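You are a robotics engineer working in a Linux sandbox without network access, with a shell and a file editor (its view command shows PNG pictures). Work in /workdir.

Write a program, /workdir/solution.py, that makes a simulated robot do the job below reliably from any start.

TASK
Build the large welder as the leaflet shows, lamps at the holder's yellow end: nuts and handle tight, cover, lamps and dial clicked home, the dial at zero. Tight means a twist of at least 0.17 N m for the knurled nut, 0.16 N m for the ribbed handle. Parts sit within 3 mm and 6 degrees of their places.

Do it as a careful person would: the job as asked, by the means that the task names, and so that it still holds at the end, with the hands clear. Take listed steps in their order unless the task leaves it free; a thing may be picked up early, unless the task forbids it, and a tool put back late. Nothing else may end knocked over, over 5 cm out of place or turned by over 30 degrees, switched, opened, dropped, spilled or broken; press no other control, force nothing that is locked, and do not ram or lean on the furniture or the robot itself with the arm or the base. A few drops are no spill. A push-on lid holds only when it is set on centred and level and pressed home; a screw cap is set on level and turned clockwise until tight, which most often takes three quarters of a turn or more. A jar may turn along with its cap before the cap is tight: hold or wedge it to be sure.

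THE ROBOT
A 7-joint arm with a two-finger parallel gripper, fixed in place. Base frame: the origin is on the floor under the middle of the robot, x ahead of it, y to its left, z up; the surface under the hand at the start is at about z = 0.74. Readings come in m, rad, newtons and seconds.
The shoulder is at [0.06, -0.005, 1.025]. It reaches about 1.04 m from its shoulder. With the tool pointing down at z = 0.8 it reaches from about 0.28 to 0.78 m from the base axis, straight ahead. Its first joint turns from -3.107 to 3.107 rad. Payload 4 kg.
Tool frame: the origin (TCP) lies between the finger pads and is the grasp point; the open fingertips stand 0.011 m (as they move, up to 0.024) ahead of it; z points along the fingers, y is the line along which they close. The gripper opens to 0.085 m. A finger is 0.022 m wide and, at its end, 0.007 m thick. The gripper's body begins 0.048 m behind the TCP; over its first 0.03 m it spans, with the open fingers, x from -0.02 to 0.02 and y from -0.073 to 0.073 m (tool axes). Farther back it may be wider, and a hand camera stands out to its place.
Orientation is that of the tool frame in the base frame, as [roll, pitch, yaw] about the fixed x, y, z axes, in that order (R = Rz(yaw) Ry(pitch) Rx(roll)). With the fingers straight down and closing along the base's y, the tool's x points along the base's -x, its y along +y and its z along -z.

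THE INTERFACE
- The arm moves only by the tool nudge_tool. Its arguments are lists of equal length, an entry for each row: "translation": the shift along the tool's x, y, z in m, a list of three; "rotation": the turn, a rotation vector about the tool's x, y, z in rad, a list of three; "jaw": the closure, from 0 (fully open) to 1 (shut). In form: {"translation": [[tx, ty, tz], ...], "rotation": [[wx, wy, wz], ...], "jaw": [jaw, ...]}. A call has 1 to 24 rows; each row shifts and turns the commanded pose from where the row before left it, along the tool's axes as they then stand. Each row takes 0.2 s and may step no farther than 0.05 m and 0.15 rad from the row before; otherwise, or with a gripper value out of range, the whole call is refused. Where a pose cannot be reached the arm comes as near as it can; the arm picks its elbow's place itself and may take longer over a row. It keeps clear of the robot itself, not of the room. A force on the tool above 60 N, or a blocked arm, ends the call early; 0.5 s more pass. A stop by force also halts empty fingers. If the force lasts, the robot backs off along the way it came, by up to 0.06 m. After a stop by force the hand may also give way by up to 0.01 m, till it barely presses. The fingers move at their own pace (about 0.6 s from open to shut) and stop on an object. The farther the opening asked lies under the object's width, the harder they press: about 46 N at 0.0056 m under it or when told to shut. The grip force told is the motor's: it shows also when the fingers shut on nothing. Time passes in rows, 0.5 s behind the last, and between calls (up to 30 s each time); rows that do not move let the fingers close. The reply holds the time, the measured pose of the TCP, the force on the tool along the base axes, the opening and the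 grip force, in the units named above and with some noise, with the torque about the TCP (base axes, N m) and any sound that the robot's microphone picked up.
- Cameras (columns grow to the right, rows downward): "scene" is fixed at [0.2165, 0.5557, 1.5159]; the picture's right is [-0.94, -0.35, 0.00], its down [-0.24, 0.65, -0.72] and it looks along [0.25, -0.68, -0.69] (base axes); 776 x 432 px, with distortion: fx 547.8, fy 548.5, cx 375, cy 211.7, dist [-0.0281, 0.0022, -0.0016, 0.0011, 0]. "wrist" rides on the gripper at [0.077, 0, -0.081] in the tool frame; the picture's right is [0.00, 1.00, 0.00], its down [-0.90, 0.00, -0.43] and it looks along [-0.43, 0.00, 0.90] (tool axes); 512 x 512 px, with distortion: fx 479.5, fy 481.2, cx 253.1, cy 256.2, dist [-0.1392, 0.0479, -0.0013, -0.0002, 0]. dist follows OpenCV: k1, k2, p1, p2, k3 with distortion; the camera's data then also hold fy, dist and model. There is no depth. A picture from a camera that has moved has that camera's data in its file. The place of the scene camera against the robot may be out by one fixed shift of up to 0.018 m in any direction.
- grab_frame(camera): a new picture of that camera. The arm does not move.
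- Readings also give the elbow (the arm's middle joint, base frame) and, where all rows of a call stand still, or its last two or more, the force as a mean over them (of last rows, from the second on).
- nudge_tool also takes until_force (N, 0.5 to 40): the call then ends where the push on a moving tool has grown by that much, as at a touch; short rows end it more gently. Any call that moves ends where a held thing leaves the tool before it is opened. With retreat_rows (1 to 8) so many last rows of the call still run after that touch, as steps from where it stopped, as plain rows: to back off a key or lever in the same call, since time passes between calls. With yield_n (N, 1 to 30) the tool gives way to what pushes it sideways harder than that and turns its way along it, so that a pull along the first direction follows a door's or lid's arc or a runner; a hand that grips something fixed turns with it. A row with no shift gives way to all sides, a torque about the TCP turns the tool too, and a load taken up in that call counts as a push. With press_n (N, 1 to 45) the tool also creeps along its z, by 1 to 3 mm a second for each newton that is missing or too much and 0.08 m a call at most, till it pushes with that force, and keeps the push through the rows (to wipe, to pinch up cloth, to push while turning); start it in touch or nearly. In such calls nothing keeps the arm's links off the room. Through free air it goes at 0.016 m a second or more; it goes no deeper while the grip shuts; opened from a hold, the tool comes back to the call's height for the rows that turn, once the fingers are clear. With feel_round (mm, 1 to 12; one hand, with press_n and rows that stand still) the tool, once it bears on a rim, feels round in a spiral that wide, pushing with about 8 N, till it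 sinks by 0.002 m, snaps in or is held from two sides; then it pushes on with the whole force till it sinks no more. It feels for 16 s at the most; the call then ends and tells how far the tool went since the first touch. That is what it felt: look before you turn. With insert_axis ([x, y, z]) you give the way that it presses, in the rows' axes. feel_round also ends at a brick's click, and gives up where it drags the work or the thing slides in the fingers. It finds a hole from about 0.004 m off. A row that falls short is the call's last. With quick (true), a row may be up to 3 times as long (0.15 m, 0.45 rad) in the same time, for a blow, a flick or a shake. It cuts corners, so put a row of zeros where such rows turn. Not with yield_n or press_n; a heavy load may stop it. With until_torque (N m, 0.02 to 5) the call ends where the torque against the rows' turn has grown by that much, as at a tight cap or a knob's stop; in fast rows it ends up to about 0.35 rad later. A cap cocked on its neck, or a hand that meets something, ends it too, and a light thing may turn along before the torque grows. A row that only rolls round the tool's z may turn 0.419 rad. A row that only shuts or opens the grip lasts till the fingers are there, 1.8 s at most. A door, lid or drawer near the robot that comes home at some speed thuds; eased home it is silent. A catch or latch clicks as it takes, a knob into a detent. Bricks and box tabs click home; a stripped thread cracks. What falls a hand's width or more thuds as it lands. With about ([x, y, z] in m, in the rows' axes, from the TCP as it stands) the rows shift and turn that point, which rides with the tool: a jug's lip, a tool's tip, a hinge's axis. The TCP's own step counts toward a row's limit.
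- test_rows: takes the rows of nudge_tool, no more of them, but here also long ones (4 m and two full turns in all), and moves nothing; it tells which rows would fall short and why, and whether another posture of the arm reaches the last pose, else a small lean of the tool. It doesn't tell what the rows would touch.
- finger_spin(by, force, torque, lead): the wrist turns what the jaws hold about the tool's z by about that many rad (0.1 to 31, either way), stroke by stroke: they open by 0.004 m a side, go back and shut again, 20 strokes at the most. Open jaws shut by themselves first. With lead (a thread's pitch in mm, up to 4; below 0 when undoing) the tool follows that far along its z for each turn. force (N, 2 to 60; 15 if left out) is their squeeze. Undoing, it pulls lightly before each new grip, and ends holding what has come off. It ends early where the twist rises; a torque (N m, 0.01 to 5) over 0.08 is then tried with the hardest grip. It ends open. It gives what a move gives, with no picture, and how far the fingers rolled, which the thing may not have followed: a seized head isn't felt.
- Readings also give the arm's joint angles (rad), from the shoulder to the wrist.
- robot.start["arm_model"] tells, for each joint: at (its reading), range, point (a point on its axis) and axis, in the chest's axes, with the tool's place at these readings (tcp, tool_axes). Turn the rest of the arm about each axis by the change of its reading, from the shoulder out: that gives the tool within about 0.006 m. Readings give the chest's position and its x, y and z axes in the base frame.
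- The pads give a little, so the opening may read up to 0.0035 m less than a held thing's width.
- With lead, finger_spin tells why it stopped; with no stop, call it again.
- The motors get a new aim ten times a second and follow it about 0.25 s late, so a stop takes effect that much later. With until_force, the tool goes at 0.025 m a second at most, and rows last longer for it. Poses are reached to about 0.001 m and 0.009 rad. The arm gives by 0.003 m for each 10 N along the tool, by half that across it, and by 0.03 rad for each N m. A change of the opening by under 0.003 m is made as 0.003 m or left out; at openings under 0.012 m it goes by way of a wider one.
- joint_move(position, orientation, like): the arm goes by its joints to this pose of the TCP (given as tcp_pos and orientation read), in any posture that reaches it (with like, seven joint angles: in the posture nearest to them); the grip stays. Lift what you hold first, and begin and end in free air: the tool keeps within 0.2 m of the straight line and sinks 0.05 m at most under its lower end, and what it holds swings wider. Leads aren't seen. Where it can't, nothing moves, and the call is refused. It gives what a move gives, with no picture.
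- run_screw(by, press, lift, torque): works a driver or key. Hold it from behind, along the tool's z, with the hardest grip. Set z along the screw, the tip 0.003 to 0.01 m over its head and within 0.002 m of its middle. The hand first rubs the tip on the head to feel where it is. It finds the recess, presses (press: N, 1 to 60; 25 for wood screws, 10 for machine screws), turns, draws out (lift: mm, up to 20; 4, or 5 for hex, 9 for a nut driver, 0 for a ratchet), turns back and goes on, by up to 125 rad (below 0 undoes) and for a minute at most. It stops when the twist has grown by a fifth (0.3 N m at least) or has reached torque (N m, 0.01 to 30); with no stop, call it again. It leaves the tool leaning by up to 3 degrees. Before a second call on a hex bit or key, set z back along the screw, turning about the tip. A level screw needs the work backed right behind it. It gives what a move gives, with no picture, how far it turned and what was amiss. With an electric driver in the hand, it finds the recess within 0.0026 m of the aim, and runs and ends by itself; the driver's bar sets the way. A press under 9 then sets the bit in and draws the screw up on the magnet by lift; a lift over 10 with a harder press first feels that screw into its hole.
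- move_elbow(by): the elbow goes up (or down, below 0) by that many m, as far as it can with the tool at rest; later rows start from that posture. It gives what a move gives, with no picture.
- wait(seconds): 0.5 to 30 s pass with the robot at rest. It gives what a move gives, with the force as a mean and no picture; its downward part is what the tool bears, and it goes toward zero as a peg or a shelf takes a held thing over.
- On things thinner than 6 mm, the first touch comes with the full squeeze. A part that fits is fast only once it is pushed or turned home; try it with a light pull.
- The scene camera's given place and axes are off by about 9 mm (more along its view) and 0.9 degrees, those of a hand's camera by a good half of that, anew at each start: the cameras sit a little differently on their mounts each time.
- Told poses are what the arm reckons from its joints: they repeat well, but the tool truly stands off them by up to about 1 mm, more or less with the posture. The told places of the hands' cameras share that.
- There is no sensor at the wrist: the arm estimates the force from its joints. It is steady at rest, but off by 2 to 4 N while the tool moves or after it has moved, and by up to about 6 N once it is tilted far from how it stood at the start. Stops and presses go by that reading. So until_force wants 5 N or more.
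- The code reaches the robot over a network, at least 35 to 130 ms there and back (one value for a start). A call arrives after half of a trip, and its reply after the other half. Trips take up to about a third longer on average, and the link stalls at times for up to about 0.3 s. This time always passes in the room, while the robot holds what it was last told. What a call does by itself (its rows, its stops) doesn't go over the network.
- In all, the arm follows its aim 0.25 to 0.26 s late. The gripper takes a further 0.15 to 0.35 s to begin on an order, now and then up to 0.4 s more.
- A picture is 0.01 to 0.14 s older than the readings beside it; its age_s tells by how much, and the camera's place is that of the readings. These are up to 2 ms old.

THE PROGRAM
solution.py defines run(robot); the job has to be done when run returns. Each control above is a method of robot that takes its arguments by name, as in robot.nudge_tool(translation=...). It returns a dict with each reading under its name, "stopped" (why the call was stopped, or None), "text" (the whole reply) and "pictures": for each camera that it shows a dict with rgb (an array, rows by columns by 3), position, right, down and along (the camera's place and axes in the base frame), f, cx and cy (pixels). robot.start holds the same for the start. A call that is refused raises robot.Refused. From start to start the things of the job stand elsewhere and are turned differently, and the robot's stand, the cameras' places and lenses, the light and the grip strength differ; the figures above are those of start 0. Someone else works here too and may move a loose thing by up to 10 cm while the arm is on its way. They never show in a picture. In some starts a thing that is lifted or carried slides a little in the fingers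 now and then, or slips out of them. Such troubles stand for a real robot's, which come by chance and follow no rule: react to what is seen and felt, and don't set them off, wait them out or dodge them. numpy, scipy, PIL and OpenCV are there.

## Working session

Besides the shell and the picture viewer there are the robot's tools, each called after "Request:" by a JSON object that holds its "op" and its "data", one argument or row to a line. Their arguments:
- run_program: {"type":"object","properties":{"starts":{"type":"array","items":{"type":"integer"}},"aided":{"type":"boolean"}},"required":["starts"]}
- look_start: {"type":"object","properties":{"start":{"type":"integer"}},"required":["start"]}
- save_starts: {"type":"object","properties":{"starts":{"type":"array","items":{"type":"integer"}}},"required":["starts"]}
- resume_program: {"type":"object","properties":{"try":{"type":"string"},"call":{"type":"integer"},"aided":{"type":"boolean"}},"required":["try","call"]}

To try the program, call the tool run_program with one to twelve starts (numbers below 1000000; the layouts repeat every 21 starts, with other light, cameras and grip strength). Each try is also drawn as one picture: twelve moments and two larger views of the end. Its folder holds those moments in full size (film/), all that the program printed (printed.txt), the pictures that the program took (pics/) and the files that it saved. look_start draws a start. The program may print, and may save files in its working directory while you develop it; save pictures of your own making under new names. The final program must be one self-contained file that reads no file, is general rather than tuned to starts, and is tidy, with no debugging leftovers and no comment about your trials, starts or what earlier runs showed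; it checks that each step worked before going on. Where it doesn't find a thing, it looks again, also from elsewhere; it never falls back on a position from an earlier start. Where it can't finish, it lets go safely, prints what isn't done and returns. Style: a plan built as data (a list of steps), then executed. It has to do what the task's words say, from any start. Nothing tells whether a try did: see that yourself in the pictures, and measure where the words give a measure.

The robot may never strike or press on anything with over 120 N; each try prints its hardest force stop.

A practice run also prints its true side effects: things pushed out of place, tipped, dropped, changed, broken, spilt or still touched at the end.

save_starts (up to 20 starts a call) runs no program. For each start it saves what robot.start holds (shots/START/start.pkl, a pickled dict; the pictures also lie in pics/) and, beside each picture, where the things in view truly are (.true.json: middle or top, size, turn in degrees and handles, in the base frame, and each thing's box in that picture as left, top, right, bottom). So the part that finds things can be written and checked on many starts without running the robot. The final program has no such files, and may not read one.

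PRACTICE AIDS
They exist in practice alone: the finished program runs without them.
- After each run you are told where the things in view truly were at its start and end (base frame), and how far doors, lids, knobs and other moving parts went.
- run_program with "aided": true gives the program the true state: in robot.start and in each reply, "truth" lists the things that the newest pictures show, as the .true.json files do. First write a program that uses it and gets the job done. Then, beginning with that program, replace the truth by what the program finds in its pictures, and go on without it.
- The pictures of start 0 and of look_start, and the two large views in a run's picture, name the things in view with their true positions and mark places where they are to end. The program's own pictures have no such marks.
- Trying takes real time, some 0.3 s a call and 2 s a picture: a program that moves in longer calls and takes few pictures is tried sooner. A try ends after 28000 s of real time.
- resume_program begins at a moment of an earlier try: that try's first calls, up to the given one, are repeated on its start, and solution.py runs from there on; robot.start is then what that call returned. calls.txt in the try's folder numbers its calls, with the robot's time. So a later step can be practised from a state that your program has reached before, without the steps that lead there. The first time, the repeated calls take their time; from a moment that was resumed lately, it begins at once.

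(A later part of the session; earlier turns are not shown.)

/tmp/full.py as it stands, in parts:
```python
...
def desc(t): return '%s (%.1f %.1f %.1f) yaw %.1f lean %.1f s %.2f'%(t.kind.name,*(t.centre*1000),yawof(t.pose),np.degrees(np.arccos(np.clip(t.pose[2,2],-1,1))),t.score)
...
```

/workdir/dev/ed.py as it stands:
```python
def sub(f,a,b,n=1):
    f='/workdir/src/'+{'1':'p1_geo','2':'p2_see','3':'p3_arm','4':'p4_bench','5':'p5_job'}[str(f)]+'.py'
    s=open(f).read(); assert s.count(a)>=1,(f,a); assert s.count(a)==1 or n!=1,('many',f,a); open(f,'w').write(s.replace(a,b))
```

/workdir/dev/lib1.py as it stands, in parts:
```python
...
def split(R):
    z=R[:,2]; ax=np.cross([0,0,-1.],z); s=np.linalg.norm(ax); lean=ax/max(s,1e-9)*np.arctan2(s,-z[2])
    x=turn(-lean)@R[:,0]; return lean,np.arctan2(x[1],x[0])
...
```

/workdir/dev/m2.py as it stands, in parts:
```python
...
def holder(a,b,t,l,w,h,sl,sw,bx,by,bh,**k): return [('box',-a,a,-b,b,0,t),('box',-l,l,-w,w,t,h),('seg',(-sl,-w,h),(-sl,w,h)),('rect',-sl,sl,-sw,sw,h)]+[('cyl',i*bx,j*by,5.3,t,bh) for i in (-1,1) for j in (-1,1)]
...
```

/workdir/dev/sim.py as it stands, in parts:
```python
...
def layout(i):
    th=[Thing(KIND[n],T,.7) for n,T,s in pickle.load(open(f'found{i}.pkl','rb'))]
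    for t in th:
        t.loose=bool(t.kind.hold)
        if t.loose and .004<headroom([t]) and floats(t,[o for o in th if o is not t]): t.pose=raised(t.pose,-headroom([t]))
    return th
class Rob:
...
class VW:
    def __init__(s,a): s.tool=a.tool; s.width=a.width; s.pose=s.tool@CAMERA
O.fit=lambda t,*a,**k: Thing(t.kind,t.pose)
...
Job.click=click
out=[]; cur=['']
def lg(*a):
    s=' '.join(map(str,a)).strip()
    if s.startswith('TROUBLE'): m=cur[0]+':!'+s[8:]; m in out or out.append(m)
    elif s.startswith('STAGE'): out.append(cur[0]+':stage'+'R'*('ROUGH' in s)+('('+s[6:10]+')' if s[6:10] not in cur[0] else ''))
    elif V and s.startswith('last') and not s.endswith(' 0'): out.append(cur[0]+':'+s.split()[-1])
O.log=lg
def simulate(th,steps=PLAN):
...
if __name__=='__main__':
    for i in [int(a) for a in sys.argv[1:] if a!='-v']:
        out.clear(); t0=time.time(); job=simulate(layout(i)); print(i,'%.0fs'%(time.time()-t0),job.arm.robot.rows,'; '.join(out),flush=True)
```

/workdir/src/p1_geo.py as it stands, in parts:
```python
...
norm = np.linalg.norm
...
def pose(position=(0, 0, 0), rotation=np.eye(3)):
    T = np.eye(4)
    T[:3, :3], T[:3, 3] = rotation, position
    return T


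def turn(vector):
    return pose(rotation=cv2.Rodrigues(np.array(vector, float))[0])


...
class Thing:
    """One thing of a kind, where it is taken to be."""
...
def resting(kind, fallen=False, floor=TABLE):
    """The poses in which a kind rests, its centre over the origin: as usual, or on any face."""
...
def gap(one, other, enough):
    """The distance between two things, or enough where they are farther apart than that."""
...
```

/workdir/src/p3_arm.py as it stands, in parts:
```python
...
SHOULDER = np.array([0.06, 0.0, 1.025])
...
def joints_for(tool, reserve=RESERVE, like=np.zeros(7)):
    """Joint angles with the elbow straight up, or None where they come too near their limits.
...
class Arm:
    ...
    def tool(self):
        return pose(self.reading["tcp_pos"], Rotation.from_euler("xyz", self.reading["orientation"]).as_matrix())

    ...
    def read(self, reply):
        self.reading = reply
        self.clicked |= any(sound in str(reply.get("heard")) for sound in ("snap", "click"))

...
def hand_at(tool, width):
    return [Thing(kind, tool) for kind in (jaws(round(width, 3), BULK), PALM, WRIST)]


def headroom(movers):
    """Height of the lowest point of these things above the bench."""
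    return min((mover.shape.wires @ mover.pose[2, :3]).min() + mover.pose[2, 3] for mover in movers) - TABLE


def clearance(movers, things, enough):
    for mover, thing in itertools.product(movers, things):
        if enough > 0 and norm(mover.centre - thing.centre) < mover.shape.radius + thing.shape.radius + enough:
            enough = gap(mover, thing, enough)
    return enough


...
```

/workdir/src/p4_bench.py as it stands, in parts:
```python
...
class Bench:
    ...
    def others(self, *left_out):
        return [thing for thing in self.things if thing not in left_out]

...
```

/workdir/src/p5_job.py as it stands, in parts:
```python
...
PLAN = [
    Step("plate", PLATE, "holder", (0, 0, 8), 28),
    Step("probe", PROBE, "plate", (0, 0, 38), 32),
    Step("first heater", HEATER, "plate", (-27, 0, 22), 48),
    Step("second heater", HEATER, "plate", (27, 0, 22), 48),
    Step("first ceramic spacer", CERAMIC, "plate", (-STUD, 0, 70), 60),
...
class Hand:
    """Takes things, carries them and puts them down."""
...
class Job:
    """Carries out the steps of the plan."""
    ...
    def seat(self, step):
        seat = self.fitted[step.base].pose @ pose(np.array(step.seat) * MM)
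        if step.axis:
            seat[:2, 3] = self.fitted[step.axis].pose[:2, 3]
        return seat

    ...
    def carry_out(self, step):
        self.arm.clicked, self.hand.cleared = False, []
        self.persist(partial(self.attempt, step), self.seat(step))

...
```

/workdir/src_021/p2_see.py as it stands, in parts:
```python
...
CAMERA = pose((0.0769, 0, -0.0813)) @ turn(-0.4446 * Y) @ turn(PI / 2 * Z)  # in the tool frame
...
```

```bash
cd /workdir/dev; export OMP_NUM_THREADS=1 OPENBLAS_NUM_THREADS=1; cat t27.py; python3 - <<'E'
s=open('sim.py').read()
s=s.replace("s.pose=s.tool@CAMERA","s.pose=s.tool@CAMERA; s.eye=s.pose[:3,3]")
s=s.replace("out=[]; cur=['']","""_ins=Job.insert
def insert(s,step,goal):
    _ins(s,step,goal); s.tried=getattr(s,'tried',set()); first=step.name not in s.tried; s.tried.add(step.name)
    return 0 if first and FLIPS else .006
Job.insert=insert; FLIPS='-f' in sys.argv
out=[]; cur=['']""")
s=s.replace("if a!='-v']","if a[0]!='-']")
s=s.replace("    elif V and","    elif s.startswith('RAKE'): out.append(cur[0]+':rake')\n    elif V and")
open('sim.py','w').write(s)
E
(timeout 560 python3 sim.py -f 0 1 2 3 4 5 6 7 8 9 > s1.txt 2>&1 & timeout 560 python3 sim.py -f 10 11 12 13 14 15 16 17 18 19 > s2.txt 2>&1; wait); cat s1.txt s2.txt | sed "s/the \(first\|second\) nut isn't fast//g" | cut -c1-220
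```

```text
from sim import *
import cProfile,pstats
th=layout(7); job=simulate(th,PLAN[:16]); b=job.bench
lamp=[t for t in b.things if t.kind is WHITE_LAMP][0]; spot=pose(b.free_spot(lamp)); print(spot[:3,3])
st=Thing(WHITE_LAMP,spot@resting(WHITE_LAMP,0)); t0=time.time(); print('stand->seat',bool(job.plan(PLAN[16],st)),time.time()-t0)
pr=cProfile.Profile(); pr.enable()
for T in spun(spot,12)[:6]:
    t0=time.time(); p=job.hand.plan(Thing(WHITE_LAMP,T@resting(WHITE_LAMP,90)),spun(st.pose,24)); print(p and (lean_of(p[0]),lean_of(p[2]@p[1].tool)),'%.1fs'%(time.time()-t0))
pr.disable(); pstats.Stats(pr).sort_stats('cumtime').print_stats(10)
0 123s 3533 room:stage(cool); room:stage(ther); 1nut:!; 1nut:stage(knur); 1nut:stage(knur); 2nut:stage(knur); 2nut:!; 2nut:stage(knur); 2nut:stage(knur); white l:stage; red lam:stage; handle:stage; handle:stage
1 128s 3253 2short :stage(red ); 1nut:stage(knur); 1nut:!; 1nut:stage(knur); 1nut:stage(knur); 2nut:!; 2nut:stage(knur); 2nut:stage(knur); red lam:stage; handle:stage
2 105s 3322 1nut:stage(knur); 1nut:!; 1nut:stage(knur); 1nut:stage(knur); 2nut:!; 2nut:stage(knur); 2nut:stage(knur); dial:stage; white l:stage; handle:stage
3 114s 3492 room:stage(cool); room:stage(whit); 1nut:!; 1nut:stage(knur); 1nut:stage(knur); 2nut:stage(knur); 2nut:!; 2nut:stage(knur); 2nut:stage(knur); white l:stage; red lam:stage; handle:stage
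10 122s 3384 1nut:!; 1nut:stage(knur); 1nut:stage(knur); 2nut:!; 2nut:stage(knur); 2nut:stage(knur); cooler:stage; white l:stage; red lam:stage; handle:stage
11 121s 3319 1nut:stage(knur); 1nut:!; 1nut:stage(knur); 1nut:stage(knur); 2nut:!; 2nut:stage(knur); 2nut:stage(knur); white l:stage; red lam:stage; handle:stage
```

```bash
cd /workdir/dev; export OMP_NUM_THREADS=1 OPENBLAS_NUM_THREADS=1; cat > t56.py <<'E'
from sim import *
import sim
_pc=O.plan_carry; stat={}
def pc(*a,**k):
    t0=time.time(); r=_pc(*a,**k); key=(cur[0],r is not None); s=stat.setdefault(key,[0,0]); s[0]+=1; s[1]+=time.time()-t0
    if time.time()-T0>200: raise KeyboardInterrupt
    return r
O.plan_carry=pc; T0=time.time()
try: simulate(layout(int(sys.argv[1])))
except KeyboardInterrupt: pass
print('%.0fs'%(time.time()-T0),'; '.join(out)); print({k:(v[0],round(v[1])) for k,v in stat.items() if v[1]>2})
E
(python3 t56.py 12 -f > s1.txt 2>&1 & python3 t56.py 4 -f > s2.txt 2>&1; wait); cat s1.txt s2.txt | cut -c1-900
```

```text
201s 1nut:stage(knur); 1nut:!the first nut isn't fast; 1nut:stage(knur); 1nut:stage(knur); 2nut:!the second nut isn't fast; 2nut:stage(knur); 2nut:stage(knur); white l:stage; white l:stage; white l:stage; white l:stage
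{('1heater', True): (2, 3), ('2heater', True): (2, 3), ('2cerami', True): (2, 2), ('1short ', True): (2, 3), ('1nut', True): (49, 44), ('2nut', True): (36, 41), ('white l', False): (54, 32), ('white l', True): (57, 59)}
121s 1nut:stage(knur); 1nut:!the first nut isn't fast; 1nut:stage(knur); 1nut:stage(knur); 2nut:!the second nut isn't fast; 2nut:stage(knur); 2nut:stage(knur); white l:stage; red lam:stage; handle:stage
{('1heater', True): (2, 3), ('2heater', True): (2, 4), ('2cerami', True): (2, 3), ('1nut', False): (9, 3), ('1nut', True): (49, 20), ('2nut', True): (36, 16), ('2nut', False): (7, 3), ('dial', True): (2, 3), ('white l', False): (13, 8), ('white l', True): (16, 6), ('red lam', False): (13, 8), ('red lam', True): (16, 31)}
```

```bash
cd /workdir/dev; export OMP_NUM_THREADS=1 OPENBLAS_NUM_THREADS=1; cat > e12.py <<'E'
from ed import sub
sub(5,"self.bench.holder.pose[2, 3]\n        rests","self.bench.holder.pose[2, 3] - 0.0006\n        rests")
E
python3 e12.py; sed -n 178,198p ../src/p5_job.py; (python3 t56.py 12 > s1.txt 2>&1 & python3 t56.py 13 > s2.txt 2>&1; wait); cat s1.txt s2.txt | cut -c1-900
```

```text
        bench.ground(self.let_go())

    def stage(self, part, will_do):
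        """Moves a part to a free place, in a pose that will do or in one that leads there."""
        kind, spot, floor = part.kind, pose(self.bench.free_spot(part)), self.bench.holder.pose[2, 3] - 0.0006
        rests = [T @ rest for rest in resting(kind, part.fallen, floor) if rest[2, 2] > -0.5 for T in spun(spot, 12)]
        rests = [rest for rest in rests if not part.lies_at(rest)]
        for _ in range(3):
            suits = [bool(will_do(rest)) for rest in rests]
            goals = [T for rest in itertools.compress(rests, suits) for T in spun(rest, 1 if kind.same else 2)]
            rests = [rest for rest, good in zip(rests, suits) if not good]
            if not goals:
                break
            plan = self.plan(part, part.pose, goals)
            if plan:
                self.shift(part, *plan)
                return True
            will_do = partial(self.plan, part, goals=goals)
        return False

    def stage_roughly(self, part):
101s 1nut:stage(knur); white l:stage; white l:stage; red lam:stage; red lam:stage; handle:stage; handle:stage
{('1heater', True): (2, 3), ('2heater', True): (2, 3), ('1short ', True): (2, 2), ('white l', False): (34, 12), ('white l', True): (34, 24), ('red lam', False): (30, 13), ('red lam', True): (38, 30), ('handle', True): (37, 3)}
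56s white l:stage; red lam:stage; handle:stage; handle:stage
{('1heater', True): (2, 4), ('2heater', True): (2, 5), ('1cerami', True): (2, 2), ('white l', False): (13, 6), ('white l', True): (16, 9), ('red lam', False): (13, 7), ('red lam', True): (16, 12), ('handle', True): (40, 3)}
```

```bash
cd /workdir/dev; export OMP_NUM_THREADS=1 OPENBLAS_NUM_THREADS=1; cat > t57.py <<'E'
from sim import *
import sim
th=layout(int(sys.argv[1])); job=simulate(th,PLAN[:16]); print(job.bench.holder.pose[:3,3])
def lg(*a):
    s=' '.join(map(str,a)).strip()
    if s.startswith(('STAGE','last','TROU','seen','RAKE')): print(s[:90])
O.log=lg
_g=Hand.grasp
def g(s,part,tool,grip):
    print('   part',desc(part),'head %.1f'%(1000*headroom(hand_at(tool,grip.width)[:2])),'play %.0f'%(1000*(grip.opening-grip.width)),np.round(joints_for(tool),1)); _g(s,part,tool,grip)
Hand.grasp=g
for st in PLAN[16:]: print('==',st.name); job.carry_out(st)
E
python3 t57.py 12 | cut -c1-170
```

```text
[ 0.6  -0.24  0.74]
== white lamp
STAGE white lamp (479.8 -200.6 746.2) yaw -90.0 lean 90.0 s 0.00
   part white lamp (761.6 -167.7 746.6) yaw -46.6 lean 90.0 s 0.70 head 1.4 play 12 [-0.2  1.3  0.   0.4  0.   1.4 -0.6]
last 1.00 e0.70 [0.0 0.0 0.0 | -0 0 -0] lean 0
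STAGE white lamp (479.8 -200.6 750.4) yaw 60.0 lean 0.0 s 0.00
   part white lamp (479.8 -200.6 746.6) yaw -90.0 lean 90.0 s 0.70 head 1.3 play 12 [-0.8  1.1  0.   1.2 -0.5  1.4 -0.5]
last 1.00 e0.70 [0.0 0.0 0.0 | 0 0 0] lean 45
   part white lamp (479.8 -200.6 751.0) yaw 60.0 lean 0.0 s 0.70 head 11.0 play 12 [-0.4  0.7  0.   1.8 -0.   0.6 -0.9]
last 1.00 e0.70 [0.0 0.0 0.0 | -0 0 0] lean 0
== red lamp
STAGE red lamp (519.8 -20.6 746.2) yaw 0.0 lean 90.0 s 0.00
   part red lamp (689.4 -62.2 746.6) yaw -13.5 lean 90.0 s 0.70 head 1.4 play 12 [-0.1  1.   0.   1.1  0.   1.  -0.1]
last 1.00 e0.70 [0.0 0.0 0.0 | -0 0 0] lean 0
STAGE red lamp (519.8 -20.6 750.4) yaw -120.0 lean 0.0 s 0.00
   part red lamp (519.8 -20.6 746.6) yaw -0.0 lean 90.0 s 0.70 head 1.1 play 12 [-0.   1.1  0.   1.1  0.   1.5  0. ]
last 1.00 e0.70 [0.0 0.0 0.0 | -0 0 0] lean 30
   part red lamp (519.8 -20.6 751.0) yaw -120.0 lean 0.0 s 0.70 head 11.0 play 12 [-0.   0.7  0.   1.8 -0.   0.6  0. ]
last 1.00 e0.70 [0.0 0.0 0.0 | -0 0 -0] lean 0
== handle
STAGE handle (439.8 -280.6 755.2) yaw -60.0 lean 90.0 s 0.00
   part handle (684.2 -577.2 755.2) yaw 9.4 lean 90.0 s 0.70 head 1.0 play 12 [-0.8  1.3  0.   0.6 -0.4  0.8  1.3]
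last 1.00 e0.70 [0.0 0.0 0.0 | 0 0 0] lean 33
STAGE handle (439.8 -280.6 784.9) yaw 60.0 lean 0.0 s 0.00
   part handle (439.8 -280.6 755.2) yaw -60.0 lean 90.0 s 0.70 head 1.1 play 12 [-0.7  1.1  0.   1.1 -0.2  1.4 -0.2]
last 1.00 e0.70 [0.0 0.0 0.0 | -0 0 -0] lean 30
   part handle (439.8 -280.6 785.5) yaw 60.0 lean 0.0 s 0.70 head 39.0 play 12 [-0.6  0.7  0.   1.7 -0.   0.7  0.1]
last 1.00 e0.70 [0.0 0.0 0.0 | -0 0 0] lean 0
```

```bash
cd /workdir; for d in runs/01[5-8]_* runs/021_*; do awk '/STAGE (white|red) lamp/{p=$(NF-2); n=$4} p!="" && /seen (white|red) lamp/{ for(i=1;i<=NF;i++) if($i=="lean") print p, "->", int($(i+1)/10+0.5)*10; p=""}' $d/log.txt; done | sort | uniq -c
```

```text
      1 90.0 -> 0
     46 90.0 -> 90
      1 s -> 90
```

```bash
cd /workdir/dev; export OMP_NUM_THREADS=1 OPENBLAS_NUM_THREADS=1; cat > t58.py <<'E'
# Monte Carlo: the step's part has fallen somewhere; planning only
from sim import *
import sim,copy
rng=np.random.default_rng(int(sys.argv[1])); T0=time.time(); limit=float(sys.argv[2])
def world(i,k):
    th=layout(i); r=Rob(); r.pressing=False; job=r.job=Job(r); job.bench.things=th; job.bench.holder=th[0]; job.fitted['holder']=th[0]
    for st in PLAN[:k]:
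        p=[t for t in th if t.kind is st.kind and t.loose][0]; p.pose=job.seat(st); p.loose=False; job.fitted[st.name]=p
    return job
while time.time()-T0<limit:
    i=int(rng.integers(20)); k=int(rng.integers(1,19)); st=PLAN[k]
    try: job=world(i,k); p=[t for t in job.bench.things if t.kind is st.kind and t.loose][0]
    except IndexError: continue
    for _ in range(50):
        s=rng.uniform(); c=(p.centre*(1-s)+job.seat(st)[:3,3]*s+rng.normal(0,.07,3))*(1,1,0)
        R=resting(st.kind,True,job.bench.holder.pose[2,3]); cand=Thing(st.kind,pose(c)@turn(rng.uniform(0,7)*Z)@R[rng.integers(len(R))],.7)
        if clearance([cand],job.bench.others(p),.01)>0.0005: break
    p.pose=cand.pose; d0=desc(p)[:-7]; out.clear(); cur[0]=''; t0=time.time(); job.bench.latest=p
    try: job.carry_out(st); res='ok'
    except Trouble as e: res='FAIL'
    print(res,i,k,d0,'r%.0f'%(100*norm((cand.centre-SHOULDER)[:2])),'gap%.0f'%(1000*gap(cand,job.bench.holder,.099)),'%.0fs'%(time.time()-t0),' '.join(o[1:].split('(')[0] for o in out),flush=True)
E
(timeout 570 python3 t58.py 1 480 > s1.txt 2>&1 & timeout 570 python3 t58.py 2 480 > s2.txt 2>&1; wait); cat s1.txt s2.txt | cut -d' ' -f1 | sort | uniq -c; cat s1.txt s2.txt | grep -E "FAIL|rake|!|Err|UNRE" | cut -c1-200
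```

```text
      5 FAIL
     27 ok
FAIL 14 8 short spacer (497.5 99.9 748.1) yaw 26.5 lean 90.0 r45 gap99 130s stageR stageR stageR stageR stageR stageR stageR stageR stageR stageR stageR stageR stageR stageR stageR stageR stageR stage
FAIL 2 7 short spacer (634.7 186.3 748.3) yaw 81.5 lean 90.0 r60 gap99 129s stageR stageR stageR stageR stageR stageR stageR stageR stageR stageR stageR stageR stageR stageR stageR stageR stageR stage
FAIL 13 13 cooler (458.3 -143.7 747.0) yaw 157.1 lean 0.0 r42 gap30 16s !there is no clear way for the hand NREACH
FAIL 1 9 mounting flange (548.3 -449.4 769.2) yaw 21.1 lean 90.0 r66 gap41 229s stage rake rake rake rake rake rake rake rake rake rake rake rake rake rake rake rake rake
FAIL 14 7 short spacer (462.3 130.5 748.1) yaw -98.9 lean 90.0 r42 gap99 127s stageR stageR stageR stageR stageR stageR stageR stageR stageR stageR stageR stageR stageR stageR stageR stageR stageR sta
```

```bash
cd /workdir; grep -h " holder " runs/02[1]_*/log.txt runs/018*/log.txt | grep mount | sed 's/.*holder (\([^)]*\)).*/\1/' | awk '{printf "%s ",$3}'; echo; grep -n "offset\b" src/p4_bench.py dev/harness.py | cut -c1-170; grep -n "tcp_pos\|position=" src/*.py | cut -c1-170; grep -n "holder.pose\[2, 3\]" src/*.py | cut -c1-150
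```

```text
757.9 757.9 758.0 758.0 757.8 757.8 758.0 758.0 757.9 757.9 758.0 758.0 757.9 757.9 757.9 757.8 757.8 757.7 757.7 757.3 757.3 757.1 757.1 757.7 757.7 758.4 758.4 757.4 757.4 757.4 757.4 757.4 757.5 757.5 758.1 758.1 758.1 757.7 757.7 758.8 758.8 758.3 758.3 759.3 759.3 757.8 757.8 757.7 757.7 758.1 758.1 756.8 756.8 
src/p4_bench.py:29:        self.mount, self.offset, self.tone = np.eye(4), np.zeros(3), None
src/p4_bench.py:66:        tool = pose(-self.offset) @ camera_pose(picture) @ inv(CAMERA)
src/p4_bench.py:131:        self.offset = np.median([(camera_pose(picture) @ inv(CAMERA) - tool)[:3, 3] for picture, tool, _ in shots], axis=0)
src/p4_bench.py:140:        log("holder", desc(rate(self.holder, views[-4:])), "mount", off(self.mount, np.eye(4)), self.offset * 1000)  #DEV
dev/harness.py:16:    pickle.dump(dict(things=_dump(b.things), fitted={k: b.things.index(v) for k, v in job.fitted.items()}, mount=b.mount, offset=b.offset, tone=b.tone,
dev/harness.py:45:            b.mount, b.offset, b.tone = s['mount'], s['offset'], s['tone']; job.arm.aim, job.arm.opening = s['aim'], s['opening']
src/p1_geo.py:26:def pose(position=(0, 0, 0), rotation=np.eye(3)):
src/p3_arm.py:82:        return pose(self.reading["tcp_pos"], Rotation.from_euler("xyz", self.reading["orientation"]).as_matrix())
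src/p3_arm.py:164:            self.call("joint_move", position=goal[:3, 3].tolist(), like=joints_for(goal, 0).tolist(),
src/p4_bench.py:179:            floor = origin[2] - min([drop for drop in drops if drop > 0] + [origin[2] - self.holder.pose[2, 3]])
src/p5_job.py:182:        kind, spot, floor = part.kind, pose(self.bench.free_spot(part)), self.bench.holder.pose[2, 3] - 0.0006
```

```bash
cd /workdir; ls; wc -l src/*.py; ls dev | head -100
```

```text
build.py
dev
pics
runs
shots
solution.py
src
src_015
src_018
src_021
start0
view
  360 src/p1_geo.py
  436 src/p2_see.py
  381 src/p3_arm.py
  252 src/p4_bench.py
  498 src/p5_job.py
 1927 total
D004.npy
D006.npy
allsurvey.sh
at.py
ba.py
calib0.py
chk.py
cmp.py
data.py
dims.py
draw.py
e1.py
e10.py
e11.py
e12.py
e2.py
e3.py
e4.py
e5.py
e6.py
e9.py
ed.py
f1.txt
f2.txt
found0.pkl
found1.pkl
found10.pkl
found11.pkl
found12.pkl
found13.pkl
found14.pkl
found15.pkl
found16.pkl
found17.pkl
found18.pkl
found19.pkl
found2.pkl
found3.pkl
found4.pkl
found5.pkl
found6.pkl
found7.pkl
found8.pkl
found9.pkl
harness.py
lib0.py
lib1.py
m1.py
m2.py
m3.py
meas.py
mkstate.py
mounts.pkl
mounts2.pkl
o1.txt
o2.txt
off.py
old_study.txt
rel.py
s.py
s1.txt
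s2.txt
sim.py
slips.py
stat_016_1.pkl
stat_016_14.pkl
state.pkl
t1.py
t10.py
t11.py
t12.py
t2.py
t20.py
t21.py
t22.py
t23.py
t24.py
t25.py
t26.py
t27.py
t28.py
t3.py
t30.py
t31.py
t32.py
t33.py
t34.py
t35.py
t36.py
t37.py
t38.py
t39.py
t4.py
t40.py
t41.py
t42.py
t43.py
t44.py
t45.py
t46.py
```

```bash
cd /workdir; cat src/p1_geo.py
```

```text
"""Builds the large pipe welder as its leaflet shows.

Every part is a small model of boxes and rods. The hand camera is calibrated against the
holder and the fingers, the parts are found and measured by fitting their models to its
pictures, and PLAN is then carried out step by step, each step being checked.
"""
import itertools
from dataclasses import dataclass
from functools import cached_property, lru_cache, partial

import cv2
import numpy as np
from scipy.optimize import least_squares
from scipy.spatial.transform import Rotation

MM = 1e-3
PI = np.pi
TABLE = 0.74
X, Y, Z = np.eye(3)
inv = np.linalg.inv
norm = np.linalg.norm


# ---------------------------------------------------------------- poses

def pose(position=(0, 0, 0), rotation=np.eye(3)):
    T = np.eye(4)
    T[:3, :3], T[:3, 3] = rotation, position
    return T


def turn(vector):
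    return pose(rotation=cv2.Rodrigues(np.array(vector, float))[0])


def rotvec(T):
    return Rotation.from_matrix(T[:3, :3]).as_rotvec()


def place(T, points):
    return np.asarray(points) @ T[:3, :3].T + T[:3, 3]


def twisted(T, twist, centre):
    """T shifted by twist[:3] and turned about centre by twist[3:]."""
    return pose(centre + twist[:3]) @ turn(twist[3:]) @ pose(-centre) @ T


def apart(A, B):
    """Distance and angle between two poses."""
    return norm(A[:3, 3] - B[:3, 3]), norm(rotvec(inv(A) @ B))


def wrap(angle):
    return (angle + PI) % (2 * PI) - PI


def heading(vector):
    return np.arctan2(vector[1], vector[0])


def outward(angle):
    return np.array([np.cos(angle), np.sin(angle), 0.0])


def spread(low, high, step):
    """Middles of the equal pieces, none longer than step, that fill an interval."""
    count = max(1, int(np.ceil((high - low) / step)))
    return low + (np.arange(count) + 0.5) * (high - low) / count


def grid(*axes):
    return np.stack(np.meshgrid(*axes, indexing="ij"), -1).reshape(-1, len(axes))


# ---------------------------------------------------------------- shapes

(BENCH, BLUE, GOLD, GREEN, RED, BLACK, WHITE, GREY, WOOD, SHINY, HOLE, PAPER, GLEAM) = COLOURS = range(13)


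def box(x0, x1, y0, y1, z0, z1, colour):
    return x0, x1, y0, y1, z0, z1, False, colour


def slab(x, y, z0, z1, colour):
    return box(-x, x, -y, y, z0, z1, colour)


def rod(radius, z0, z1, colour, x=0.0, y=0.0):
    return x - radius, x + radius, y - radius, y + radius, z0, z1, True, colour


def spot(radius, z, colour=HOLE, x=0.0, y=0.0):
    """A hole or a round mark in a top face."""
    return rod(radius, z - 0.5, z, colour, x, y)


def patch(x0, x1, y0, y1, z, colour=HOLE):
    """A slot or a straight mark in a top face."""
    return box(x0, x1, y0, y1, z - 0.5, z, colour)


def pocket(x0, x1, y):
    """The walls round a pocket of the flange."""
    w, z = 1.5, (7.8, 11.5, BLACK)
    return (box(x0 - w, x0, -y - w, y + w, *z), box(x1, x1 + w, -y - w, y + w, *z),
            box(x0 - w, x1 + w, y, y + w, *z), box(x0 - w, x1 + w, -y - w, -y, *z))


class Shape:
    """Boxes and upright rods, given in mm. Where faces coincide, the later solid shows."""

    def __init__(self, *solids):
        table = np.array(solids, float)
        self.low, self.high = table[:, 0:6:2] * MM, table[:, 1:6:2] * MM
        self.middle, self.half = (self.high + self.low) / 2, (self.high - self.low) / 2
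        self.round, self.colour = table[:, 6] > 0, table[:, 7].astype(int)
        self.corners = grid(*zip(self.low.min(0), self.high.max(0)))
        self.centre = self.corners.mean(0)
        self.radius = norm(self.corners[0] - self.centre)
        self.spacing = np.clip(self.radius / 20, 1.0 * MM, 8 * MM)

    @cached_property
    def rims(self):
        """Points on the edges that don't depend on the point of view, with their tangents."""
        return [np.vstack(column) for column in zip(*self._rims())]

    def _rims(self):
        for middle, half, is_round in zip(self.middle, self.half, self.round):
            if is_round:
                angles = spread(0, 2 * PI, min(0.5, self.spacing / half[0]))
                ring = np.c_[np.cos(angles), np.sin(angles), 0 * angles]
                for side in (-1, 1):
                    yield middle + (ring + side * Z) * half, np.cross(Z, ring)
                continue
            for axis in np.flatnonzero(half > 1.2 * MM):
                steps = [[-h, h] for h in half]
                steps[axis] = spread(0.8 * MM - half[axis], half[axis] - 0.8 * MM, self.spacing)
                points = middle + grid(*steps)
                yield points, np.tile(np.eye(3)[axis], (len(points), 1))

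    @cached_property
    def wires(self):
        """Points that cage the shape, close enough together for finding collisions."""
        points = [np.zeros((0, 3))]
        for middle, half, is_round in zip(self.middle, self.half, self.round):
            lines = [np.linspace(-h, h, 2 + int(h / max(2 * MM, self.radius / 40))) for h in half]
            if is_round:
                ring = np.array([outward(a) for a in spread(0, 2 * PI, 0.53)]) * half
                points += [middle + ring + z * Z for z in lines[2]]
                continue
            for axis in range(3):
                points.append(middle + grid(*(lines[k] if k == axis else (-half[k], half[k]) for k in range(3))))
        return np.vstack(points)

    def edges(self, eye):
        """Points on the edges and outlines as seen from eye, with their tangents."""
        points, tangents = [self.rims[0]], [self.rims[1]]
        for index in np.flatnonzero(self.round & (self.half[:, 2] > 1.2 * MM)):
            middle, (radius, _, reach) = self.middle[index], self.half[index]
            sight = (eye - middle)[:2]
            if norm(sight) > 1.5 * radius:
                heights = spread(0.8 * MM - reach, reach - 0.8 * MM, self.spacing)
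                for side in (-1, 1):
                    angle = heading(sight) + side * np.arccos(radius / norm(sight))
                    points.append(middle + radius * outward(angle) + np.outer(heights, Z))
                    tangents.append(np.tile(Z, (len(heights), 1)))
        return np.vstack(points), np.vstack(tangents)

    def cast(self, origin, rays, shrink=0.0):
        """How far each ray goes to the first solid (inf where it misses), and which that is."""
        half = np.maximum(self.half - shrink, 1e-6)
        start = ((origin[..., None, :] - self.middle) / half).T.astype(np.float32)
        start = start.reshape(3, len(half), -1)
        way = (rays[:, None, :] / half).T.astype(np.float32) + np.float32(1e-9)
        centre, width = -start / way, abs(1 / way)
        if self.round.any():
            (sx, sy), (wx, wy) = start[:2, self.round], way[:2, self.round]
            square = wx * wx + wy * wy
            centre[:2, self.round] = -(sx * wx + sy * wy) / square
            width[:2, self.round] = np.sqrt(np.maximum(square - (sx * wy - sy * wx) ** 2, 0)) / square
        enter, leave = (centre - width).max(0), (centre + width).min(0)
        enter = np.where((enter < leave) & (leave > 0), enter, np.inf)
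        enter *= 1 - 2e-5 * np.arange(len(half), dtype=np.float32)[:, None]
        return enter.min(0), enter.argmin(0)

    def distance(self, points):
        """Distance of points from the shape (below zero inside)."""
        offset = abs(points[:, None, :] - self.middle)
        offset[:, self.round, 0] = norm(offset[:, self.round, :2], axis=2)
        offset[:, self.round, 1] = 0
        offset -= self.half
        return (norm(np.maximum(offset, 0), axis=2) + np.minimum(offset.max(2), 0)).min(1)


SIDES = (-1, 1)
STUD = 56.0


@dataclass(eq=False)
class Kind:
    """A kind of thing. Its frame has the origin under its middle, z up as it is fitted and
    x away from the holder's yellow end."""
    name: str
    shape: Shape
    count: int = 1
    same: int = 1       # turns about z in which it is the same; 0 for a round thing
    alike: int = 1      # turns about z in which it looks much the same
    rests: tuple = (0,)  # leans about y, in degrees, in which it stands or lies unless it has fallen
    ends: int = 1       # 2 where it looks the same upside down
    echoes: tuple = ()  # shifts (mm) by which a fit may be out and still look fair
    hold: tuple = ()    # mm: height of the gripping point, how far the tips may pass it, widths across y and x


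def lamp(name, colour):
    return Kind(name, Shape(rod(4.15, 0, 9.1, BLACK), rod(7.8, 9.1, 11.9, SHINY), rod(7.6, 9.1, 22.7, colour),
                            rod(5, 22.7, 24, colour)), same=0, rests=(90, 0, 180), hold=(18, 6, 15.6))


def tube(name, radius, height, bore, colour, hold):
    return Kind(name, Shape(rod(radius, 0, height, colour), spot(bore, height, SHINY), rod(bore, 0, 0.5, SHINY)),
                count=2, same=0, ends=2, hold=(*hold, 2 * radius))


HOLDER = Kind("holder", Shape(
    slab(97.9, 33.8, 0, 5.6, BLUE), box(-67.8, 78.1, -19.9, 19.9, 5.6, 35.9, BLUE),
    box(-78.1, -67.8, -19.9, 19.9, 5.6, 35.9, GOLD), patch(-67.3, 67.3, -10.8, 10.8, 35.9, BLUE),
    *[rod(5.4, 5.6, 8.8, SHINY, 88 * i, 21.9 * j) for i in SIDES for j in SIDES]), alike=2)
LEAFLET = Kind("leaflet", Shape(box(0, 3, -210, 210, 0, 297, PAPER)), rests=(30,),
               echoes=tuple(5 * k * Y for k in range(-6, 7)))
STAND = Kind("leaflet's stand", Shape(box(3, 192, -213, 213, 0, 3, PAPER)))
RACK = Kind("rack", Shape(
    slab(114.8, 18, 0, 23.7, WOOD), *[spot(r, 23.7, HOLE, 48 * i - 96) for i, r in enumerate((6.7, 6.7, 4.7, 5.2, 5.2))]),
    alike=2)
PLATE = Kind("heating plate", Shape(
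    slab(65.9, 10.05, 0, 69.9, GREY), spot(4.35, 69.9), *[spot(6.4, 69.9, HOLE, 27 * i) for i in SIDES],
    *[rod(r, low, high, SHINY, STUD * i) for r, low, high in ((2.9, 69.9, 109.8), (2.9, 109.8, 128.5), (2, 128.5, 129.6))
      for i in SIDES]), same=2, hold=(64, 16, 20))
PROBE = Kind("temperature probe", Shape(
    rod(3.7, 0, 31.8, GOLD), rod(6, 31.8, 47, RED), rod(1.8, 47, 50.2, GOLD)), same=0, hold=(42, 8, 12.2))
HEATER = Kind("cartridge heater", Shape(
    rod(5.8, 0, 47.8, SHINY), rod(8.2, 47.8, 63.1, WHITE), rod(1.75, 63.1, 66.3, GOLD)),
    count=2, same=0, hold=(58, 8, 16.4))
CERAMIC = tube("ceramic spacer", 9, 23.4, 3.4, WHITE, hold=(18, 12))
SHIELD = Kind("heat shield", Shape(
    slab(69.9, 23.9, 13.6, 14.8, GREY), *[box(-69.9, 69.9, 23.3 * j - 0.6, 23.3 * j + 0.6, 0, 13.6, SHINY) for j in SIDES],
    patch(-35.8, 35.8, -4.8, 4.8, 14.8), *[spot(3.6, 14.8, HOLE, STUD * i) for i in SIDES]),
    same=2, hold=(11, 8, 48))
SPACER = tube("short spacer", 8.7, 13.8, 4.2, BLACK, hold=(10, 7))
FLANGE = Kind("mounting flange", Shape(
    slab(75, 28.85, 0, 7.8, BLACK), *[spot(3.85, 7.8, HOLE, STUD * i) for i in SIDES],
    *pocket(-40.9, -12.9, 12), *pocket(-8, 42, 16.55),
    *[box(67 * i - 2.8, 67 * i + 2.8, 21.9 * j - 2.8, 21.9 * j + 2.8, 7.8, 14.7, BLACK) for i in SIDES for j in SIDES]),
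    alike=2, hold=(6, 5, 58))
NUT = tube("knurled nut", 10.9, 12, 3.4, GOLD, hold=(9, 5.5))
THERMOSTAT = Kind("thermostat", Shape(
    slab(12.8, 11, 0, 15.4, BLACK), slab(14.4, 11.4, 15.4, 16.2, GREY), rod(2.6, 16.2, 38, SHINY),
    rod(4.85, 16.2, 18.1, SHINY), patch(-11.5, 11.5, -9.7, -7.3, 16.2, GREY),
    *[box(12.8, 16.4, 6.1 * j - 2.4, 6.1 * j + 2.4, 5.6, 6.6, GOLD) for j in SIDES]),
    alike=4, hold=(14, 7, 23, 29.5))
COOLER = Kind("cooler", Shape(
    box(-23.6, 16.5, -15.5, 15.5, 0, 13.5, SHINY), box(-23.6, 16.5, -15.5, 15.5, 13.5, 14.2, GREY),
    box(16.5, 22.5, -4.2, 4.2, 0, 12.9, SHINY), *[box(x, x + 1.4, -15.5, 15.5, 0, 13.5, SHINY) for x in (18.3, 22.5)],
    *[patch(x, x + 1.4, -15.5, 15.5, 13.5, GLEAM) for x in (18.3, 22.5)]),
    alike=4, echoes=tuple(3.5 * k * X for k in (-2, -1, 1, 2)), hold=(11, 4.5, 31, 48))
COVER = Kind("cover", Shape(
    slab(74.8, 28.9, 0, 28, GREEN), spot(11, 28, WHITE, -59, -14), spot(11, 28, RED, -59, 14),
    *[spot(r, 28, colour, -59, 14 * j) for r, colour in ((6.75, GREEN), (4.5, HOLE)) for j in SIDES],
    spot(4.8, 28, HOLE, -26.9), rod(3.9, 28, 39.3, SHINY, 24)), alike=2, hold=(20, 13, 58))
DIAL = Kind("dial", Shape(rod(12.8, 0, 14.9, BLACK), rod(12.05, 14.9, 16, BLACK), patch(-1.4, 1.4, -12.6, -0.7, 16.3, WHITE)),
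            alike=24, hold=(12, 9, 25.6))
WHITE_LAMP, RED_LAMP = lamp("white lamp", WHITE), lamp("red lamp", RED)
HANDLE = Kind("handle", Shape(
    rod(16.8, 0, 90.6, GREEN), rod(15, 90.6, 93, GREEN), rod(3.9, 0, 0.5, GREEN),
    *[spot(16.8, 13.3 + 12 * k, GREEN) for k in range(6)]), same=0, rests=(90, 0, 180), hold=(56, 16, 33.8))

# The order of looking for things: a small one could be taken for a piece of a larger one.
GROUPS = ((LEAFLET, RACK), (COVER, PLATE, FLANGE, SHIELD, HANDLE), (COOLER, THERMOSTAT, HEATER, PROBE),
          (DIAL, NUT, SPACER, CERAMIC, RED_LAMP, WHITE_LAMP))


@dataclass(eq=False)
class Thing:
    """One thing of a kind, where it is taken to be."""
    kind: Kind
    pose: np.ndarray
    score: float = 0.0
    loose: bool = True

    @property
    def shape(self):
        return self.kind.shape

    @property
    def centre(self):
        return place(self.pose, self.shape.centre)

    @property
    def fallen(self):
        return all(abs(np.arccos(np.clip(self.pose[2, 2], -1, 1)) - np.radians(lean)) > 0.12 for lean in self.kind.rests)

    def lies_at(self, T):
        error = inv(self.pose) @ T
        return norm(error[:3, 3]) < 0.02 and error[2, 2] > 0.99 and (self.kind.same == 0 or error[0, 0] > 0.99)

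    def turn_over(self):
        self.pose = self.pose @ twisted(np.eye(4), np.r_[0, 0, 0, PI * X], self.shape.centre)

    def cast(self, origin, rays, shrink=0.0):
        return self.shape.cast(place(inv(self.pose), origin), rays @ self.pose[:3, :3], shrink)

    def distance(self, points):
        return self.shape.distance(place(inv(self.pose), points))


def resting(kind, fallen=False, floor=TABLE):
    """The poses in which a kind rests, its centre over the origin: as usual, or on any face."""
    attitudes = [turn(np.radians(lean) * Y) for lean in kind.rests]
    if fallen:
        sides = [turn(PI / 2 * Y) @ turn(PI / 2 * k * Z) for k in range(4 // (kind.same or 4))]
        attitudes = [np.eye(4), *sides] + [turn(PI * Y)] * (kind.ends == 1)
    return [pose(place(T, kind.shape.centre) * [-1, -1, 0] + (floor - place(T, kind.shape.corners)[:, 2].min()) * Z) @ T
            for T in attitudes]


def gap(one, other, enough):
    """The distance between two things, or enough where they are farther apart than that."""
    for a, b in ((one, other), (other, one)):
        if a.distance([b.centre])[0] > b.shape.radius + enough:
            return enough
    for a, b in ((one, other), (other, one)):
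        points = place(inv(a.pose) @ b.pose, b.shape.wires)
        points = points[((points > a.shape.corners[0] - enough) & (points < a.shape.corners[-1] + enough)).all(1)]
        if len(points):
            enough = min(enough, a.shape.distance(points).min())
    return enough


def tip_ahead(width):
    """How far the fingertips stand ahead of the TCP at this opening."""
    return np.sqrt(0.05685 ** 2 - (width / 2 - 0.0053) ** 2) - 0.0323


# Boxes of a finger: x, y outward from its gripping face, z from its tip.
PADS = (-10.4, 11, 1.7, 6.85, -37, -2.9), (-10.4, 0, 0, 1.7, -37, -4.5), (-6, 6, 0, 1.7, -12, 0)
SHADE = (-12, 12, -0.7, 8, -39, 0.7), (-9, 9, 7, 17, -40, -6), (-15, 15, 3, 60, -62, -36)
BULK = ((-11, 11, 0, 7, -38, -3), (-9.7, 9.7, 0, 7, -4, -1.2), (-7.5, 7.5, 0, 7, -2, 0),
        (-8, 8, 7, 15, -38, -6), (-14, 14, 3, 24, -50, -30), (-20, 20, 3, 38, -70, -44))
PALM = Kind("palm", Shape(slab(20, 73, -85, -48, BLACK), rod(46, -150, -78, BLACK),
                          box(35, 100, -47, 47, -140, -70, BLACK), box(-63, -40, -28, 28, -125, -88, BLACK)))
WRIST = Kind("wrist", Shape(rod(48, -350, -150, WHITE)))


@lru_cache(200)
def jaws(width, boxes):
    """Both fingers in the tool frame."""
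    tip, inner = tip_ahead(width) / MM, width / 2 / MM
    return Kind("fingers", Shape(*[
        box(x0, x1, *sorted((side * (inner + y0), side * (inner + y1))), tip + z0, tip + z1, BLACK)
        for x0, x1, y0, y1, z0, z1 in boxes for side in SIDES]))
```

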